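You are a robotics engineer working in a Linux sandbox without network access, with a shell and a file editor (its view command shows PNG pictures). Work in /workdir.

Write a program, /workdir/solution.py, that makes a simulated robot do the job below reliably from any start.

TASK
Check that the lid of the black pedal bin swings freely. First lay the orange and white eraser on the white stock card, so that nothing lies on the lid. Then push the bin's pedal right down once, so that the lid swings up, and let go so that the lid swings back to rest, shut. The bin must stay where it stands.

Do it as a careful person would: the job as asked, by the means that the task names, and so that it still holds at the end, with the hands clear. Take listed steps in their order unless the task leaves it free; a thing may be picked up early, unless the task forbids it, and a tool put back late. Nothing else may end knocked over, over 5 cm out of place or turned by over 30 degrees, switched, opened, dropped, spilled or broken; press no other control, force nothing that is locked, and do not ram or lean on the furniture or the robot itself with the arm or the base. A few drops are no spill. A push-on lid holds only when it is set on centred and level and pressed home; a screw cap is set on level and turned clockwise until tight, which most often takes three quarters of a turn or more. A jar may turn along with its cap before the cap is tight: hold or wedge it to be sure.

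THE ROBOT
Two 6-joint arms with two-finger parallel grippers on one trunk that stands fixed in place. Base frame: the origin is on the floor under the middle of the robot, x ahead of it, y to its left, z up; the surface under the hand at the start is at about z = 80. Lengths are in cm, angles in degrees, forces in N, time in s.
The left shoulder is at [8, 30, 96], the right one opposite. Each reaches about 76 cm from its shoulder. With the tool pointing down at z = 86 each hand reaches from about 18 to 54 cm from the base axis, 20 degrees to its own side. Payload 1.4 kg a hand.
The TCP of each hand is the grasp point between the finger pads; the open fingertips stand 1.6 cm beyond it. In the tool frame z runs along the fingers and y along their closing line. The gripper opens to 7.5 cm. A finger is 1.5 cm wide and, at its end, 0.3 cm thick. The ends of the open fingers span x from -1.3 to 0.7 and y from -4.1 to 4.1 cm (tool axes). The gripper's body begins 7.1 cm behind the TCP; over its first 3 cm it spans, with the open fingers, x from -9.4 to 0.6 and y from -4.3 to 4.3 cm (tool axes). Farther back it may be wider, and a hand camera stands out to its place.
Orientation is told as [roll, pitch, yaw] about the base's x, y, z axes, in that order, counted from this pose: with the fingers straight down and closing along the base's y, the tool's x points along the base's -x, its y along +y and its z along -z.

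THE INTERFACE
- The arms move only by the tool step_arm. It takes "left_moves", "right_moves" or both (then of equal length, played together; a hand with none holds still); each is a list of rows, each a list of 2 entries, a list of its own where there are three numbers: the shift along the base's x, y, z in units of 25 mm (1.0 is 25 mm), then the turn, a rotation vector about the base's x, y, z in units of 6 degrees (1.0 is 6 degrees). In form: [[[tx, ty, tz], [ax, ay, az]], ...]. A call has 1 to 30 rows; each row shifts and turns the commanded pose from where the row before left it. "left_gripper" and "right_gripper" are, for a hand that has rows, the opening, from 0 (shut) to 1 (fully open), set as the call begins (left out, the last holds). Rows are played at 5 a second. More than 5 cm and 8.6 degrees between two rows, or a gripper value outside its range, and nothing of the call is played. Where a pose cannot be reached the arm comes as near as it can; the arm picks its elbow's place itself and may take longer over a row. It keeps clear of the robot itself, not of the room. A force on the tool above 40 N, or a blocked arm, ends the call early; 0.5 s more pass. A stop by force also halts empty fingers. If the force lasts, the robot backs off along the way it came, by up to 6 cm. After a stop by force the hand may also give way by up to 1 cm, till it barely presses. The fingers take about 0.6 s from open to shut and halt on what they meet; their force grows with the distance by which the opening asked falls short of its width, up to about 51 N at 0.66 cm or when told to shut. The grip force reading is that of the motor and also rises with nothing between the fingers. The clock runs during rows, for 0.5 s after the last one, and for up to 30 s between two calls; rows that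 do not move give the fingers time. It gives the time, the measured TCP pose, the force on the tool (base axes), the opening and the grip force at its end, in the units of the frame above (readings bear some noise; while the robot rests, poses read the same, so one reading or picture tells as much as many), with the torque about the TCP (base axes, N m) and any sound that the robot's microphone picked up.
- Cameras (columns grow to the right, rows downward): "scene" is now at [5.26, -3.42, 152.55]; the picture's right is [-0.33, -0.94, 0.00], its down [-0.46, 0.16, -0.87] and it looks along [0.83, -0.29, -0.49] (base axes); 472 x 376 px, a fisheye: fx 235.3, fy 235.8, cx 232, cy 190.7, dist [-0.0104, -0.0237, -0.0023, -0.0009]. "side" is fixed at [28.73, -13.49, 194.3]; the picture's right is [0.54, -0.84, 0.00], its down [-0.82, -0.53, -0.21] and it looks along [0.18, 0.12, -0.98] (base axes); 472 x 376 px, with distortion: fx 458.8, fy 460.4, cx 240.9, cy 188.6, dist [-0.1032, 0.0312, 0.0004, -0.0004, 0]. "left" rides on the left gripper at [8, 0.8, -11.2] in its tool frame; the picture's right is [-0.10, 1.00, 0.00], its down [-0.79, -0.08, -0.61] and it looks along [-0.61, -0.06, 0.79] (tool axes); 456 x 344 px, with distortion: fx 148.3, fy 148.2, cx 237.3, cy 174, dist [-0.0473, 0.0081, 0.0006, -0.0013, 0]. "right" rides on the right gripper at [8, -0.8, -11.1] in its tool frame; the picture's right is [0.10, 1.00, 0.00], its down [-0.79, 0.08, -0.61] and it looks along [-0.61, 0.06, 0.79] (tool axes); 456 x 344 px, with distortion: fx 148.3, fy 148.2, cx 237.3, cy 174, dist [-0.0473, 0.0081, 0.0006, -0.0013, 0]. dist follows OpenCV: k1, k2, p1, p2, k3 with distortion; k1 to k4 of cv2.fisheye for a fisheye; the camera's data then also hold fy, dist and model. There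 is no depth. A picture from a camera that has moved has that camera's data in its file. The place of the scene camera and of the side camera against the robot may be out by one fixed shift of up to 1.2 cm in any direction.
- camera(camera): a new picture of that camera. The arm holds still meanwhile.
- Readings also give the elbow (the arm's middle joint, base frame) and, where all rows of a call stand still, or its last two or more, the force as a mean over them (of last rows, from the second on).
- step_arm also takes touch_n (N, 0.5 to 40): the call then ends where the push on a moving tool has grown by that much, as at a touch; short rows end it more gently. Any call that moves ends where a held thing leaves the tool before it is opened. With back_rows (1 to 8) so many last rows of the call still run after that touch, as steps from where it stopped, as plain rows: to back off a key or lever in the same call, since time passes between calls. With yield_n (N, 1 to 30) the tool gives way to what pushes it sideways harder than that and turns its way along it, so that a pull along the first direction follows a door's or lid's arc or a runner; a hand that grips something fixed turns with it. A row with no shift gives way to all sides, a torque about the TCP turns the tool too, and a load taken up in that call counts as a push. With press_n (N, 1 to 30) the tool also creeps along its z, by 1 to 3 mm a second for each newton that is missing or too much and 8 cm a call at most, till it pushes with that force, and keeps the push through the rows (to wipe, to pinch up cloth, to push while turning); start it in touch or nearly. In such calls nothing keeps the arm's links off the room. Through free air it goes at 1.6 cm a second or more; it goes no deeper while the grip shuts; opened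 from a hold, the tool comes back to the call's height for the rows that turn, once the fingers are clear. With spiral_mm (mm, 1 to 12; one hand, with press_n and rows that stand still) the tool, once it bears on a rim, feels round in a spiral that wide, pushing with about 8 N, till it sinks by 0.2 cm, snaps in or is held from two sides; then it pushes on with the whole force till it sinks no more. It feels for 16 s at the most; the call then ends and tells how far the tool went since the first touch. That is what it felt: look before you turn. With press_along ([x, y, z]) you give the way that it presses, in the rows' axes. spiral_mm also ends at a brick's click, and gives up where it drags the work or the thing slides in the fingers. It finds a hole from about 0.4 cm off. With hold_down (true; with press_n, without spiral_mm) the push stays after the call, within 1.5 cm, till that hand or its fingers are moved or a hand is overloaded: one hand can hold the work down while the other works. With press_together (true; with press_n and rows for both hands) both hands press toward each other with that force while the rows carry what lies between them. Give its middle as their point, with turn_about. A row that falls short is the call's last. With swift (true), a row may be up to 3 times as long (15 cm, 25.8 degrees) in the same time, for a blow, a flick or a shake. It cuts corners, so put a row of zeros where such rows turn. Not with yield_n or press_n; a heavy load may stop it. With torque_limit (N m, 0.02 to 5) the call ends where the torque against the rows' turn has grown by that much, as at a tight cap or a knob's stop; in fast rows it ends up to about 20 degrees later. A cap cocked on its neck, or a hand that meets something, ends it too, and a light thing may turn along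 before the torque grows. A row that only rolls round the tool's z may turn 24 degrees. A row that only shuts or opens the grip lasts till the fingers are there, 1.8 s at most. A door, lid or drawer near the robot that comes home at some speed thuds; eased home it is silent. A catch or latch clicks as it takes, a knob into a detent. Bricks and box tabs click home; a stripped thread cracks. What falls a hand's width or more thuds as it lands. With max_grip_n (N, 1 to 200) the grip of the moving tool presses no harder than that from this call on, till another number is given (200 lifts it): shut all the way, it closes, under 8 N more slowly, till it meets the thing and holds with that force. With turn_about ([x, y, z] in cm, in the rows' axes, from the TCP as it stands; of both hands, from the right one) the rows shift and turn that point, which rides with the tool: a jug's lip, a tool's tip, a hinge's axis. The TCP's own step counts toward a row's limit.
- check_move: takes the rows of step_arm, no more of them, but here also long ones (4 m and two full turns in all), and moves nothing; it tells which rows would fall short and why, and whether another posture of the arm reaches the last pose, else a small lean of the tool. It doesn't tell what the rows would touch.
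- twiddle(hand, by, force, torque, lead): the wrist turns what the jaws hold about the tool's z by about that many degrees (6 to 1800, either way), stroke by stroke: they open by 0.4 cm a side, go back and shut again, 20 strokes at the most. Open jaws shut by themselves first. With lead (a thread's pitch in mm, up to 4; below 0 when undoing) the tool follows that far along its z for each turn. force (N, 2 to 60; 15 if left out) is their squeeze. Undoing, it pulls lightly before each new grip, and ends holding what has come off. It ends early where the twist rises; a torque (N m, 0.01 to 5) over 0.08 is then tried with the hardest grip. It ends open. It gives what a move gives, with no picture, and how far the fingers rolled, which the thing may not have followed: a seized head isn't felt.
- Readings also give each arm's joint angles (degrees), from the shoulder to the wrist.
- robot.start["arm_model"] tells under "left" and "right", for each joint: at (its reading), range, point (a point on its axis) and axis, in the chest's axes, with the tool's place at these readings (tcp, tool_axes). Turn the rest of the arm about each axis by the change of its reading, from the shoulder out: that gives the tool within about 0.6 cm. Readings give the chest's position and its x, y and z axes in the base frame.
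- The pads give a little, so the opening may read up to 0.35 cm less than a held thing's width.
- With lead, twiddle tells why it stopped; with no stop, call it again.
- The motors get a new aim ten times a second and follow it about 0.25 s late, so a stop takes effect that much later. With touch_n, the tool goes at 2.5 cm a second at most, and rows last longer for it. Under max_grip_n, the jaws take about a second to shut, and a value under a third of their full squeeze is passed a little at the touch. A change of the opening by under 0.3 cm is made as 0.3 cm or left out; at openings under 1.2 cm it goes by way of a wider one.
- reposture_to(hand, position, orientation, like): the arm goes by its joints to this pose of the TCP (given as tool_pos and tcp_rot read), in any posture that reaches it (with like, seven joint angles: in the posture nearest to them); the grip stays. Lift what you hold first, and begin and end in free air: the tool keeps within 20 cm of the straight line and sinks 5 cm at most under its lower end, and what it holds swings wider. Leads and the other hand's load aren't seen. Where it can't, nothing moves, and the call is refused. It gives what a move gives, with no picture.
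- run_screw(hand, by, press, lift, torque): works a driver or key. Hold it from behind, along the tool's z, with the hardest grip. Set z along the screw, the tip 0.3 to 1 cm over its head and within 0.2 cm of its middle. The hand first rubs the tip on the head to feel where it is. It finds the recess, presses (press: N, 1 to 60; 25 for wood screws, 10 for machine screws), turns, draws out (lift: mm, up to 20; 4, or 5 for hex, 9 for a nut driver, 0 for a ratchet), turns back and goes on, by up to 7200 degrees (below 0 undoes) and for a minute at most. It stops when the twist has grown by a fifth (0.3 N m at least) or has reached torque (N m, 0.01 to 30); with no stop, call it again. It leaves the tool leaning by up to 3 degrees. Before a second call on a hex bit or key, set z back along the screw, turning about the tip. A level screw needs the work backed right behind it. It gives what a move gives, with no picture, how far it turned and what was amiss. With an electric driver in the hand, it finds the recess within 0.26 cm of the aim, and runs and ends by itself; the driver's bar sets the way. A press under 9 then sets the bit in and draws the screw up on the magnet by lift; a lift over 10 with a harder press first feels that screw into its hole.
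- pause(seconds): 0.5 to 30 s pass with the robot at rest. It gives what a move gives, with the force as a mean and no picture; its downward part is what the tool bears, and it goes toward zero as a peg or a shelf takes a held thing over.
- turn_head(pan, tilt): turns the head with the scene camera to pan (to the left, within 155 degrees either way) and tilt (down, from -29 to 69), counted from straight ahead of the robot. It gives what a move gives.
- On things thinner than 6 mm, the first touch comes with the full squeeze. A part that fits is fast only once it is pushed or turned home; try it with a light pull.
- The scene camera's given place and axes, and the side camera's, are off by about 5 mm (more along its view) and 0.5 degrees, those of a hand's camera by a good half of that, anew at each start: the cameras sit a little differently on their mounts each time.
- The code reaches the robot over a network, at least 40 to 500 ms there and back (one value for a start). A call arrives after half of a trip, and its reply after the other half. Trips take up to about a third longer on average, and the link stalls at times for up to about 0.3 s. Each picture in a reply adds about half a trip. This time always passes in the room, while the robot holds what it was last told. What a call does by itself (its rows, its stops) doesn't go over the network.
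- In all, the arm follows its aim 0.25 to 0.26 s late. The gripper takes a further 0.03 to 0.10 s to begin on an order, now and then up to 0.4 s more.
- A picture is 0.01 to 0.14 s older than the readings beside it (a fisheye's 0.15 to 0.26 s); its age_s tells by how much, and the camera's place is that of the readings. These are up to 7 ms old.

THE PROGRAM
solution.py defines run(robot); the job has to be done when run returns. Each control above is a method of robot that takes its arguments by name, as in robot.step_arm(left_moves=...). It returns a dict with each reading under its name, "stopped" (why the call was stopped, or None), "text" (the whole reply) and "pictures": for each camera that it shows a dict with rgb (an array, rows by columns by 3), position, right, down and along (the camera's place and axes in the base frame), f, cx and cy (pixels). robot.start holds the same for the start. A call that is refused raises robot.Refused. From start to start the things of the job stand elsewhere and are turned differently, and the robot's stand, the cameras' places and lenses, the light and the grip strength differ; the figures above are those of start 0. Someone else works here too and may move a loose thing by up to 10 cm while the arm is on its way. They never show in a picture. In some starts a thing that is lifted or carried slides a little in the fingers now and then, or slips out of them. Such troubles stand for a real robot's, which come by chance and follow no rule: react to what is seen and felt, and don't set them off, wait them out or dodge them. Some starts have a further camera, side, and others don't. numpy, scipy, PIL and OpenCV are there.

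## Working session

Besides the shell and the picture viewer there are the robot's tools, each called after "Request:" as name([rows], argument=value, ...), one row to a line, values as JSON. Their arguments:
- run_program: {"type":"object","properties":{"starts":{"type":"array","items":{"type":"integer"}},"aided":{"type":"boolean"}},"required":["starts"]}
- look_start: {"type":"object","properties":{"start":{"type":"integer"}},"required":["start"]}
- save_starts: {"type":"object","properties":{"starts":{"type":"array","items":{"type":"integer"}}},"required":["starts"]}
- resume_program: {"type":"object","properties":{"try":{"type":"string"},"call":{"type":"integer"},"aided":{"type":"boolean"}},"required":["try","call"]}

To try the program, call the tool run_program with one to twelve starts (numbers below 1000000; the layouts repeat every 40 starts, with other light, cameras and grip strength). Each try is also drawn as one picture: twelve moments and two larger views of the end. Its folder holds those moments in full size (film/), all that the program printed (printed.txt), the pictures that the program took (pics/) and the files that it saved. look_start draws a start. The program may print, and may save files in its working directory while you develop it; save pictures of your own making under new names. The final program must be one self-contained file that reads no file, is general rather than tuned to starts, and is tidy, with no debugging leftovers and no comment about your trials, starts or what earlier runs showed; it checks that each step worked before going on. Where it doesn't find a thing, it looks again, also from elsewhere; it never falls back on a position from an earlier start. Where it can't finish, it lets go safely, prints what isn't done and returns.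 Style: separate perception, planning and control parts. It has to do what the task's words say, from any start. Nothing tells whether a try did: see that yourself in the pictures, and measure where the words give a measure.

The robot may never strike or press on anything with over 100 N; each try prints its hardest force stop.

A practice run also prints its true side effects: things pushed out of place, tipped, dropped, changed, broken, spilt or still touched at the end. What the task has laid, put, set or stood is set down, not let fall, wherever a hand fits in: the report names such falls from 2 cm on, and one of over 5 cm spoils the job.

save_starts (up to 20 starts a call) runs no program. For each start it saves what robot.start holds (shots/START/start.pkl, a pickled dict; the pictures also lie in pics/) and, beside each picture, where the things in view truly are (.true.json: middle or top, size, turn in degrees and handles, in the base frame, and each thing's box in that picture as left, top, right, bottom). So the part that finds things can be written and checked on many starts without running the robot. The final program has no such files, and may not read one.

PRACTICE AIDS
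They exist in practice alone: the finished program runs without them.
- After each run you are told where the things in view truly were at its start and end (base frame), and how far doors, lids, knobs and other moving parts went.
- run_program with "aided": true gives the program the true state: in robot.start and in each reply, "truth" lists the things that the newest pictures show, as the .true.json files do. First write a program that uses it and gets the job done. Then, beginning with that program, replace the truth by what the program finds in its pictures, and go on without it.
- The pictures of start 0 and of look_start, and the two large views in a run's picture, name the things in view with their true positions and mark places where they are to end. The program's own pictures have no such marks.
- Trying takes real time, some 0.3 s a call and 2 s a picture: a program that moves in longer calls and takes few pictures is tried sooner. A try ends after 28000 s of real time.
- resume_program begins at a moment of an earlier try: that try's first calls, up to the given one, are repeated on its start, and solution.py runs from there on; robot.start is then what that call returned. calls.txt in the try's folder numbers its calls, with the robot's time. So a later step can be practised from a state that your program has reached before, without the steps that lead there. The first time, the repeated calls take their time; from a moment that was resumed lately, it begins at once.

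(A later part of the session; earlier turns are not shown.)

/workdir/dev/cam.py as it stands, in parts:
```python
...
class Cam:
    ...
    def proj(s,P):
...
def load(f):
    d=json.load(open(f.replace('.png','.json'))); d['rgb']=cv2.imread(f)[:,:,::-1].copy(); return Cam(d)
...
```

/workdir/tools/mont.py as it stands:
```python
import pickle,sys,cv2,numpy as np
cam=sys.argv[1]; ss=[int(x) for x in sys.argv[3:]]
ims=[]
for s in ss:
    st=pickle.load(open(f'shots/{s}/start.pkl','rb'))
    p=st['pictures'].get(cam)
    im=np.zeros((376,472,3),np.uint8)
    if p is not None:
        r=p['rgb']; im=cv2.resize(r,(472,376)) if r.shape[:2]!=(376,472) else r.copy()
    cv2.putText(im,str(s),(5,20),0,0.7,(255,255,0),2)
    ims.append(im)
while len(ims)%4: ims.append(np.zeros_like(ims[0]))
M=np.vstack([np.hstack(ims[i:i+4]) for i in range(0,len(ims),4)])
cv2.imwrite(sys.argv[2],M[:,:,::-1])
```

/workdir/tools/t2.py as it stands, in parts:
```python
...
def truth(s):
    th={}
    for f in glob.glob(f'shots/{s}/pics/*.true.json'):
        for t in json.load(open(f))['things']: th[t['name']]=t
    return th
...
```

Request:
resume_program(try="006_start0", call=25, aided=true)

```text
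start 0: the program ran to its end; ended at 69 s after 27 calls; force stops 0; side effects: eraser tipped; picture: runs/007_start0/film.png
truly, at the start (base frame, cm): eraser middle [58.0, -8.6, 119.4], turned 155.0 degrees; stock card middle [57.1, 16.0, 80.0], turned -111.0 degrees; pedal middle [46.5, -10.0, 83.9], turned to -0.0 degrees (shut 0.0, open 6.0); pedal bin middle [60.0, -10.0, 97.2], turned -90.0 degrees; sponge middle [68.0, 33.0, 81.6]; rubber stamp middle [68.0, -38.0, 83.9], turned -90.0 degrees; spray bottle middle [67.5, 48.0, 93.5], turned -70.0 degrees; ink pad middle [77.0, -29.0, 80.8], turned -90.0 degrees; spray bottle trigger middle [66.2, 51.4, 102.5], turned to -0.0 degrees (shut 0.0, open 20.0); pedal bin lid middle [59.9, -10.0, 116.3], turned to -0.0 degrees (shut 0.0, open 94.0)
truly, at the end (base frame, cm): eraser middle [84.0, -2.9, 80.6], turned -111.0 degrees; stock card middle [57.1, 16.0, 80.0], turned -111.0 degrees; pedal middle [46.6, -10.0, 83.9], turned to -0.0 degrees (shut 0.0, open 6.0); pedal bin middle [60.1, -10.0, 97.2], turned -90.0 degrees; sponge middle [68.0, 33.0, 81.6]; pedal bin lid middle [60.0, -10.0, 116.3], turned to -0.0 degrees (shut 0.0, open 94.0); spray bottle middle [67.5, 48.0, 93.5], turned -70.0 degrees; spray bottle trigger middle [66.2, 51.4, 102.5], turned to -0.0 degrees (shut 0.0, open 20.0); rubber stamp middle [68.0, -38.0, 83.9], turned -90.0 degrees; ink pad middle [77.0, -29.0, 80.8], turned -90.0 degrees
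truly, parts that move: pedal turns from 0 (shut) to 6 (open) degrees: -0 at the start, -0 to 6.5 on the way, -0 at the end; spray bottle trigger turns from 0 (shut) to 20 (open) degrees: -0 at the start, -0 to -0 on the way, -0 at the end; pedal bin lid turns from 0 (shut) to 94 (open) degrees: -0 at the start, -0 to 49 on the way, -0 at the end
    [45.36 -9.59 83.57] 83.11 [-6.21, 1.53, 17.75] 6.5 None [60.0, -10.0, 97.2] 0 None
    [45.37 -9.62 83.53] 82.61 [-7.46, -0.11, 18.56] 6.5 None [60.0, -10.0, 97.2] 0 None
    [45.37 -9.61 83.49] 82.11 [-8.47, 0.12, 21.32] 6.5 None [60.0, -10.0, 97.2] 0 None
    [45.37 -9.6  83.43] 81.61 [-9.72, 0.33, 23.31] 6.5 None [60.0, -10.0, 97.2] 0 None
    [45.37 -9.6  83.4 ] 81.11 [-10.38, 0.59, 25.6] 6.5 None [60.0, -10.0, 97.2] 0 None
    [45.38 -9.6  83.39] 80.61 [-13.01, -1.09, 27.29] 6.5 None [60.0, -10.0, 97.2] 0 None
    [45.38 -9.6  83.34] 80.11 [-13.75, -0.77, 29.33] 6.5 None [60.0, -10.0, 97.2] 0 None
    [45.33 -9.62 83.06] 79.61 [-13.55, 0.36, 30.47] 6.5 None [60.0, -10.0, 97.2] 0 None
    [45.39 -9.59 83.37] 80.41 [-13.53, 0.22, 27.43] 6.5 None [60.1, -10.0, 97.2] 0 None
    [45.38 -9.6  83.41] 81.21 [-11.52, -0.05, 24.12] 6.5 None [60.1, -10.0, 97.2] 0 None
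    [45.39 -9.61 83.47] 82.01 [-10.89, 0.66, 20.56] 6.5 None [60.1, -10.0, 97.2] 0 None
    [45.4  -9.6  83.52] 82.81 [-8.43, 1.94, 17.07] 6.5 None [60.1, -10.0, 97.2] 0 None
    [45.4 -9.6 83.6] 83.61 [-7.69, 1.04, 13.81] 6.5 None [60.1, -10.0, 97.2] 0 None
    [45.42 -9.64 83.68] 84.41 [-6.79, -0.07, 10.3] 6.5 None [60.1, -10.0, 97.2] 0 None
    [45.44 -9.62 83.73] 85.21 [-4.46, 0.34, 7.6] 6.5 None [60.1, -10.0, 97.2] 0 None
    [45.46 -9.65 83.78] 86.01 [-3.44, 0.21, 4.3] 6.5 None [60.1, -10.0, 97.2] 0 None
    [45.47 -9.68 83.93] 86.81 [-1.59, -0.15, 0.77] 6.4 None [60.1, -10.0, 97.2] 0 None
    [45.48 -9.67 84.13] 87.61 [-0.72, 0.29, -0.6] 5.9 None [60.1, -10.0, 97.2] 0 None
    [45.47 -9.68 85.08] 88.41 [-0.41, 0.54, -0.98] 3.4 36.1 [60.1, -10.0, 97.2] 0 None
    [45.46 -9.69 86.38] 89.21 [-1.54, 0.16, 1.76] 0.0 -0.0 [60.1, -10.0, 97.2] 0 thud
    [45.24 -9.74 86.42] 90.01 [-2.88, -1.67, -1.5] -0.0 -0.0 [60.1, -10.0, 97.2] 0 None
    [45.16 -9.82 86.86] 90.81 [-1.33, -0.05, -2.56] -0.0 -0.0 [60.1, -10.0, 97.2] 0 None
```

```bash
cd /workdir; cat > tools/t7.py <<'E'
import sys; sys.path.insert(0,'dev'); sys.path.insert(0,'tools')
from cam import *; from t2 import truth
from scipy import ndimage
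for s in range(0,30,2):
    c=load(f'shots/{s}/pics/000_scene.png'); th=truth(s); I=c.rgb.astype(float)
    O=np.minimum(I[...,0]-I[...,1],I[...,1]-I[...,2])
    def at(P,r=7):
        u=c.proj(np.array(P,float)).round().astype(int); u=np.clip(u,r,[471-r,375-r]); return (slice(u[1]-r,u[1]+r+1),slice(u[0]-r,u[0]+r+1))
    def top(sl,M,k=12):
        i=np.argsort(-M[sl].ravel())[:k]; return I[sl].reshape(-1,3)[i].mean(0).round().astype(int)
    b=np.array(th['pedal bin']['centre'])
    print(s,'or',top(at(th['eraser']['centre'],12),O),'wh',top(at(th['eraser']['centre'],9),I[...,2]),'stamp',top(at(b+[8,-28,-12]),O),'holder',top(at(b+[22,22,-15],12),O),'card',top(at(th['stock card']['centre'],8),I[...,2],100),'table',np.median(I[at(b+[-18,5,-17.2],5)].reshape(-1,3),0),'bin',np.median(I[at(b,10)].reshape(-1,3),0), 'noise',I[at(b,3)][...,1].std().round(1))
E
python3 tools/t7.py; python3 tools/mont.py scene view/m_scene.png 12 13 14 15 16 17 18 19 20 21 22 23 24 25 26 27
```

```text
0 or [179  84  17] wh [192 189 185] stamp [50 38 27] holder [122  79  30] card [180 179 176] table [83. 87. 89.] bin [10.  9.  9.] noise 1.7
2 or [181  86  17] wh [227 218 203] stamp [34 25 16] holder [159 107  33] card [156 157 145] table [86. 90. 84.] bin [20. 20. 18.] noise 1.9
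4 or [210 114  26] wh [202 170 148] stamp [144 112  73] holder [150 102  40] card [207 213 218] table [118. 129. 136.] bin [17. 18. 19.] noise 1.2
6 or [185  93  20] wh [204 209 207] stamp [70 52 35] holder [152 104  41] card [202 209 208] table [ 90. 101. 103.] bin [14. 15. 15.] noise 1.7
8 or [155  70  12] wh [174 176 172] stamp [101  72  42] holder [175 120  51] card [160 161 155] table [78. 84. 83.] bin [23. 22. 21.] noise 2.5
10 or [154  78  15] wh [167 173 177] stamp [6 6 7] holder [96 59 14] card [141 148 152] table [63. 73. 79.] bin [6. 6. 7.] noise 1.1
12 or [176  81  22] wh [192 179 172] stamp [86 55 28] holder [150  99  43] card [182 172 165] table [91. 92. 91.] bin [15. 14. 14.] noise 1.4
14 or [166  73  16] wh [190 175 168] stamp [60 52 45] holder [140  93  42] card [175 165 157] table [92. 90. 87.] bin [10.  9.  8.] noise 0.8
16 or [172  84  15] wh [183 185 177] stamp [60 52 40] holder [130  86  38] card [172 175 167] table [84. 90. 87.] bin [12. 12. 11.] noise 2.1
18 or [160  73  15] wh [182 181 177] stamp [12 11 10] holder [106  76  41] card [162 166 162] table [85. 91. 91.] bin [11. 12. 12.] noise 1.6
20 or [202 103  22] wh [217 216 208] stamp [116  82  45] holder [158 100  36] card [205 207 201] table [100. 107. 105.] bin [23. 22. 21.] noise 1.6
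22 or [151  69  14] wh [169 165 161] stamp [140  98  56] holder [137  83  21] card [164 165 162] table [74. 80. 80.] bin [17. 15. 14.] noise 2.4
24 or [196  97  16] wh [206 169 146] stamp [80 64 46] holder [146 102  44] card [211 214 213] table [86. 93. 94.] bin [13. 13. 13.] noise 2.3
26 or [169  82  18] wh [186 190 190] stamp [106  79  47] holder [127  84  27] card [153 159 159] table [86. 96. 99.] bin [13. 13. 15.] noise 1.2
28 or [156  76  14] wh [173 178 173] stamp [111  78  43] holder [168 119  53] card [190 193 191] table [78. 88. 90.] bin [23. 22. 20.] noise 1.2
```

View /workdir/view/m_scene.png

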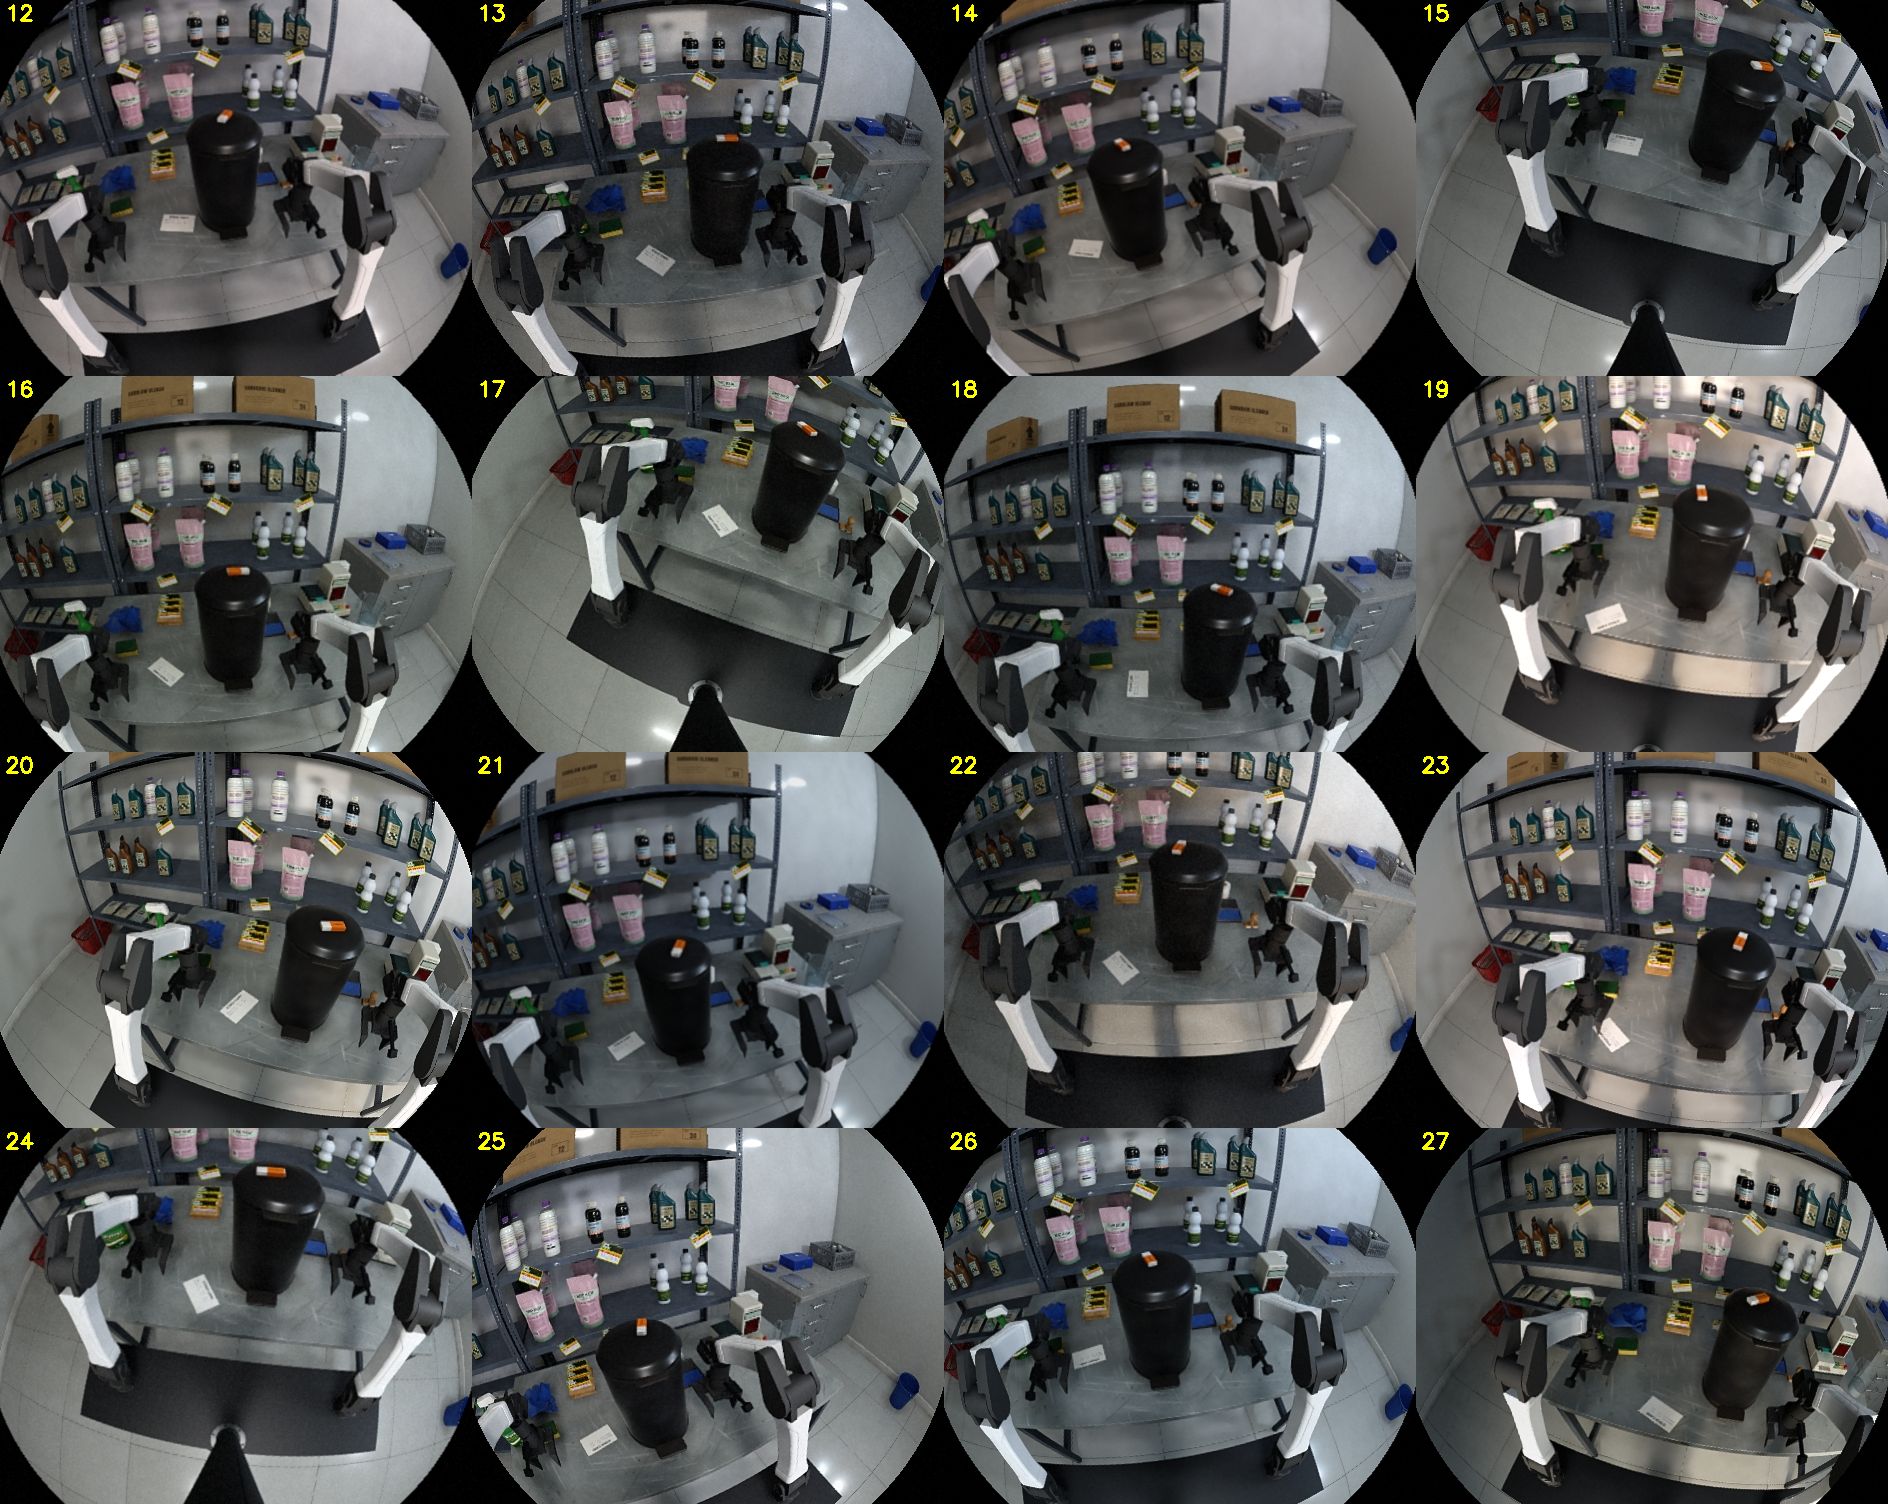

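```bash
cd /workdir; ls; ls src dev runs; wc -l src/* dev/*; cat src/a_geometry.py
```

```text
dev
pics
runs
shots
solution.py
src
start0
tools
view
dev:
base.py
cam.py
e1.py
e2.py
e3.py
e4.py
e5.py
press.py
util.py

runs:
003_start3
004_start3
005_start0
005_start4
006_start0
007_start0

src:
a_geometry.py
c_planning.py
c_planning2.py
d_control.py
   92 src/a_geometry.py
  140 src/c_planning.py
   58 src/c_planning2.py
   66 src/d_control.py
   62 dev/base.py
   33 dev/cam.py
   28 dev/e1.py
   30 dev/e2.py
   57 dev/e3.py
   23 dev/e4.py
   16 dev/e5.py
   13 dev/press.py
   11 dev/util.py
  629 total
"""Lay the eraser on the stock card, then work the pedal bin's lid once by its pedal.

Parts: models of the things, perception, planning, control, and the job itself.
Lengths are in cm, angles in degrees and forces in N, all in the robot's base frame.
"""
import heapq
from dataclasses import dataclass, replace
from itertools import product

import cv2
import numpy as np
from scipy import ndimage
from scipy.optimize import least_squares
from scipy.spatial import ConvexHull
from scipy.spatial.transform import Rotation

# ======================================================================================
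# Models of the things
# ======================================================================================

UP = np.array([0.0, 0.0, 1.0])
TABLE_Z = 80.0
CARD_SIZE = np.array([12.7, 7.6])
ERASER_SIZE = np.array([6.2, 2.2, 1.2])

# The bin's own frame: origin under its middle, x out through the pedal.
BIN_RADIUS = 11.0
LID_PROFILE = np.array([(0.0, 38.95), (5.5, 38.55), (8.5, 37.7), (10.2, 36.5), (11.0, 35.0)])
LID_TAB = np.array([(10.5, -3.2, 34.6), (13.3, 3.2, 35.4)])
PEDAL = np.array([(11.3, -4.2, 3.4), (15.9, 4.2, 4.4)])
PEDAL_TRAVEL = 2.3


def unit(v):
    return v / np.linalg.norm(v, axis=-1, keepdims=True)


def wrap(angle, period=360.0):
    return (angle + period / 2) % period - period / 2


def turn_by(rotvec):
    return Rotation.from_rotvec(rotvec, degrees=True).as_matrix()


def turn_between(start, end):
    return Rotation.from_matrix(end @ start.T).as_rotvec(degrees=True)


def level(heading):
    return np.array([np.cos(np.radians(heading)), np.sin(np.radians(heading)), 0.0])


def heading_of(v):
    return float(np.degrees(np.arctan2(v[1], v[0])))


def box_corners(low, high):
    return np.array(list(product(*zip(low, high))), float)


@dataclass(frozen=True)
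class Pose:
    """A frame: its origin p and its axes as the columns of R."""
    p: np.ndarray
    R: np.ndarray

    def to_base(self, points):
        return np.asarray(points, float) @ self.R.T + self.p

    def to_local(self, points):
        return (np.asarray(points, float) - self.p) @ self.R

    def shifted(self, shift):
        return Pose(self.p + shift, self.R)

    def toward(self, other, part):
        return Pose(self.p + part * (other.p - self.p),
                    turn_by(part * turn_between(self.R, other.R)) @ self.R)

    @property
    def yaw(self):
        return heading_of(self.R[:, 0])


def upright(point, yaw):
    return Pose(np.array(point, float), turn_by(yaw * UP))


def lid_height(bin_, point):
    radius = np.hypot(*(point - bin_.p)[:2])
    return bin_.p[2] + float(np.interp(radius, *LID_PROFILE.T))
```

```bash
cd /workdir; cat src/c_planning.py src/c_planning2.py src/d_control.py
```

```text
# ======================================================================================
# Planning
# ======================================================================================

TOOL_DOWN = np.diag([-1.0, 1.0, -1.0])
FULL_GAP = 7.5
FINGERTIP = np.array([0.7, 0.0, 1.6])
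REACH_RESERVE = 0.8
JOINT_RESERVE = 4.0
TRAVEL_MARGIN = 3.0
ARM_SPACING = 3.0


def aim(heading, lean, roll=0.0):
    """Tool axes that lean from straight down toward a heading, then roll about the fingers."""
    return turn_by(heading * UP) @ turn_by([0, -lean, 0]) @ TOOL_DOWN @ turn_by(roll * UP)


def chain(start, end, count):
    return np.linspace(np.asarray(start, float), np.asarray(end, float), count)


class ArmModel:
    """Closed-form kinematics of one arm, and its shape as a set of balls."""

    def __init__(self, start, side):
        model = start["arm_model"][side]
        joints = [i for i, (low, high) in enumerate(model["range"]) if high > low]
        points = np.array(model["point"])[joints] + start["chest position"]
        axes = np.array(model["axis"])[joints]
        tool = Pose(np.array(model["tcp"]) + start["chest position"], np.array(model["tool_axes"]).T)
        self.side = side
        self.limits = np.array(model["range"])[joints]
        self.base = np.array([*points[0, :2], points[1, 2]])
        self.shoulder_offset = np.linalg.norm(points[1] - self.base)
        self.upper, self.fore = np.linalg.norm(np.diff(points[1:4], axis=0), axis=1)
        bend = np.arccos(unit(points[2] - points[1]) @ unit(points[3] - points[2]))
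        self.straight_elbow = model["at"][joints[2]] - np.degrees(bend)
        wrist = points[4] + axes[4] * ((points[5] - points[4]) @ axes[4])
        self.wrist_in_tool = tool.to_local(wrist)
        self.wrist_link = np.linalg.norm(wrist - points[3])
        self.camera_in_tool = tool.to_local(start["pictures"][side]["position"])

    def posture(self, pose):
        """The arm's joints at a tool pose, or None where it doesn't reach it with a reserve."""
        wrist = pose.to_base(self.wrist_in_tool)
        out = unit((wrist - self.base) * [1, 1, 0])
        across = np.cross(UP, out)
        fingers = pose.R[:, 2]
        link = unit(fingers - across * (fingers @ across))
        swing_axis = np.cross(link, across)
        shoulder = self.base + self.shoulder_offset * out
        knuckle = wrist - self.wrist_link * link
        span = np.linalg.norm(knuckle - shoulder)
        spare = self.upper + self.fore - span
        if spare < REACH_RESERVE or span < 12.0:
            return None
        inner = np.arccos((self.upper ** 2 + span ** 2 - self.fore ** 2) / (2 * self.upper * span))
        first = np.arctan2((knuckle - shoulder) @ out, (knuckle - shoulder)[2]) - inner
        elbow = shoulder + self.upper * (np.sin(first) * out + np.cos(first) * UP)
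        second = np.arctan2((knuckle - elbow) @ out, (knuckle - elbow)[2])
        bend = wrap(np.degrees(second - first)) + self.straight_elbow
        pitch = wrap(np.degrees(np.arctan2(link @ out, link[2]) - first) - bend)
        swing = 90 + np.degrees(np.arcsin(fingers @ across))
        roll = np.degrees(np.arctan2(swing_axis @ pose.R[:, 1], -swing_axis @ pose.R[:, 0]))
        angles = np.array([heading_of(out), np.degrees(first), bend, pitch, swing, roll])
        room = np.minimum(angles - self.limits[:, 0], self.limits[:, 1] - angles).min()
        if room < JOINT_RESERVE:
            return None
        tube = np.radians(self.straight_elbow) + second
        tube_start = knuckle - 0.97 * self.fore * (np.sin(tube) * out + np.cos(tube) * UP)
        return Posture(pose, angles, spare, room, shoulder, elbow, tube_start, knuckle, wrist, swing_axis)

    def camera_balls(self, pose):
        x, y, z = self.camera_in_tool
        centres = np.vstack([[x + 0.7, y, z - 1.0], chain([0, y, z - 1.1], [x - 1, y, z - 1.1], 5)])
        return pose.to_base(centres), np.array([1.65] + [0.8] * 5)

    @staticmethod
    def gripper_balls(pose, gap):
        """The gripper without the ends of its fingers."""
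        half = gap / 2
        fingers = [(x, s * (half + y), z, r) for s in (-1, 1) for x, y, z, r in (
            (-0.4, 0.8, -3.5, 1.0), (-0.7, 1.3, -6.0, 1.3), (-3.0, 0.8, -3.5, 1.0),
            (-4.4, 1.3, -6.0, 1.3), (-8.3, 1.3, -6.5, 1.2))]
        plate = [(x, y, -8.0, 1.3) for x in (-0.6, -4.4, -8.2) for y in (-3.2, 0, 3.2)]
        motors = [(-4.4, 0, z, 3.3) for z in (-11, -14, -17)] + [(-8.0, 0, -10.5, 2.0)]
        balls = np.array(fingers + plate + motors)
        return pose.to_base(balls[:, :3]), balls[:, 3]

    @staticmethod
    def link_balls(posture):
        motor = [posture.wrist + along * posture.swing_axis for along in (4.5, 7.5)]
        centres = np.vstack([motor, [posture.knuckle], chain(posture.tube_start, posture.knuckle, 8),
                             chain(posture.shoulder, posture.elbow, 5)])
        return centres, np.array([3.8] * 2 + [4.3] + [3.7] * 8 + [4.5] * 5)

    def balls(self, posture, gap):
        parts = (self.camera_balls(posture.pose), self.gripper_balls(posture.pose, gap),
                 self.link_balls(posture))
        return np.vstack([c for c, _ in parts]), np.concatenate([r for _, r in parts])


@dataclass(frozen=True)
class Posture:
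    pose: Pose
    angles: np.ndarray
    spare_reach: float
    spare_angle: float
    shoulder: np.ndarray
    elbow: np.ndarray
    tube_start: np.ndarray
    knuckle: np.ndarray
    wrist: np.ndarray
    swing_axis: np.ndarray


def distance_to_box(points, box):
    beyond = np.maximum(box[0] - points, points - box[1])
    return np.linalg.norm(np.maximum(beyond, 0), axis=1) + np.minimum(beyond.max(axis=1), 0)


def distance_to_bin(bin_, points, with_pedal=True):
    local = bin_.to_local(points)
    section = np.column_stack([np.hypot(local[:, 0], local[:, 1]), local[:, 2]])
    outline = np.vstack([LID_PROFILE, [(BIN_RADIUS, -5.0)]])
    edges = np.diff(outline, axis=0)
    offsets = section[:, None] - outline[:-1]
    part = np.clip((offsets * edges).sum(2) / (edges ** 2).sum(1), 0, 1)
    distance = np.linalg.norm(offsets - part[..., None] * edges, axis=2).min(1)
    inside = (section[:, 0] < BIN_RADIUS) & (section[:, 1] < np.interp(section[:, 0], *LID_PROFILE.T))
    distance = np.minimum(np.where(inside, -distance, distance), distance_to_box(local, LID_TAB))
    return np.minimum(distance, distance_to_box(local, PEDAL)) if with_pedal else distance


def clearance(bin_, balls, with_pedal=True):
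    centres, radii = balls
    return float((np.minimum(distance_to_bin(bin_, centres, with_pedal), centres[:, 2] - TABLE_Z) - radii).min())


class Planner:
    """Poses and routes for one arm, clear of the bin, the table and the other arm."""

    def __init__(self, arm, bin_, other_balls):
        self.arm, self.bin, self.other_balls = arm, bin_, other_balls

    def room(self, pose, gap=FULL_GAP, with_pedal=True):
        """The least distance from the arm to anything at this pose; -inf if it is out of reach."""
        posture = self.arm.posture(pose)
        if posture is None:
            return -np.inf
        centres, radii = balls = self.arm.balls(posture, gap)
        others, other_radii = self.other_balls
        apart = np.linalg.norm(centres[:, None] - others, axis=2) - radii[:, None] - other_radii
        return min(clearance(self.bin, balls, with_pedal), float(apart.min()) - ARM_SPACING)

    def line_is_clear(self, start, end, margin):
        """Whether the straight move keeps the margin, but for its ends where they have less."""
        length = max(np.linalg.norm(end.p - start.p), 0.4 * np.linalg.norm(turn_between(start.R, end.R)))
        first, last = (max(self.room(pose), -1.0) - 0.3 for pose in (start, end))
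        for part in np.linspace(0, 1, int(length / 2) + 3)[1:-1]:
            pose = start.toward(end, part)
            needed = min(margin, first + 0.2 * part * length, last + 0.2 * (1 - part) * length)
            tips = pose.to_base([FINGERTIP + [0, s * FULL_GAP / 2, 0] for s in (-1, 1)])
            if min(self.room(pose), distance_to_bin(self.bin, tips).min()) < needed:
                return False
        return True

    def stations(self):
        """Poses in free air that a route may pass through."""
        inward = -np.sign(self.arm.base[1])
        for turn, (reach, z, lean) in product((-12, 5, 22, 40, 56), (
                (30, 97, 20), (40, 97, 35), (34, 112, 50), (44, 112, 60), (36, 128, 65), (45, 130, 75))):
            heading = inward * turn
            pose = Pose(self.arm.base * [1, 1, 0] + reach * level(heading) + z * UP, aim(heading, lean))
            if self.room(pose) > TRAVEL_MARGIN:
                yield pose

    def route(self, start, goal):
        """The shortest chain of clear straight moves to the goal, or None."""
        nodes = [start, *self.stations(), goal]
        queue, settled = [(0.0, [0])], set()
        while queue:
            cost, path = heapq.heappop(queue)
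            here = path[-1]
            if here in settled or (here and not self.line_is_clear(nodes[path[-2]], nodes[here], TRAVEL_MARGIN)):
                continue
            if here == len(nodes) - 1:
                return [nodes[i] for i in path[1:]]
            settled.add(here)
            for i, node in enumerate(nodes):
                if i not in settled:
                    step = (np.linalg.norm(node.p - nodes[here].p) + 3.0
                            + 0.15 * np.linalg.norm(turn_between(nodes[here].R, node.R)))
                    heapq.heappush(queue, (cost + step, path + [i]))
        return None


# ======================================================================================
# Control
# ======================================================================================

SHIFT_UNIT, TURN_UNIT, MAX_ROWS = 2.5, 6.0, 30
STILL = [[0.0, 0.0, 0.0], [0.0, 0.0, 0.0]]


class Hand:
    """Moves one hand. Keeps the pose that it was last aimed at, which the soft joints trail."""

    def __init__(self, robot, side):
        self.robot, self.side = robot, side
        self.arm = ArmModel(robot.start, side)
        self.read(robot.start)
        self.aimed = self.pose

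    def read(self, reply):
        tilt = Rotation.from_euler("xyz", reply[f"{self.side}_tcp_rot"], degrees=True).as_matrix()
        self.pose = Pose(np.array(reply[f"{self.side}_tool_pos"], float), tilt @ TOOL_DOWN)
        self.gap = reply[f"{self.side}_finger_gap"]
        self.force = np.array(reply[f"{self.side}_force"], float)
        self.reply = reply

    def play(self, rows, opening=None, **options):
        """Plays rows; tells whether all of them ran."""
        if opening is not None:
            options[f"{self.side}_gripper"] = opening
        for first in range(0, len(rows), MAX_ROWS):
            self.read(self.robot.step_arm(**{f"{self.side}_moves": rows[first:first + MAX_ROWS]}, **options))
            if self.reply["stopped"] or "out of reach" in self.reply["text"]:
                self.aimed = self.pose
                return False
        return True

    def move(self, poses, pace=3.0, rest=0, **options):
        """Aims at the poses in turn, at the pace in cm a row."""
        rows = []
        for pose in poses:
            shift, turn = pose.p - self.aimed.p, turn_between(self.aimed.R, pose.R)
            count = int(max(np.linalg.norm(shift), np.linalg.norm(turn) / 2.2) / pace) + 1
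            rows += [[(shift / count / SHIFT_UNIT).tolist(), (turn / count / TURN_UNIT).tolist()]] * count
            self.aimed = pose
        return self.play(rows + [STILL] * rest, **options)

    def corrected(self, goal):
        """The aim that takes the hand from where it is to the goal, trailing as it does now."""
        return Pose(self.aimed.p + goal.p - self.pose.p, goal.R @ self.pose.R.T @ self.aimed.R)

    def steer(self, goal, tolerance=0.2, tries=3, pace=1.0):
        """Brings the hand itself, not only its aim, to the goal."""
        for _ in range(tries):
            if np.linalg.norm(goal.p - self.pose.p) < tolerance:
                break
            if not self.move([self.corrected(goal)], pace, rest=1):
                return False
        return True

    def grip(self, opening, force=200):
        self.play([STILL] * 7, opening, max_grip_n=force)

    def balls(self):
        posture = self.arm.posture(self.pose)
        return self.arm.balls(posture, self.gap) if posture else self.arm.gripper_balls(self.pose, self.gap)
```

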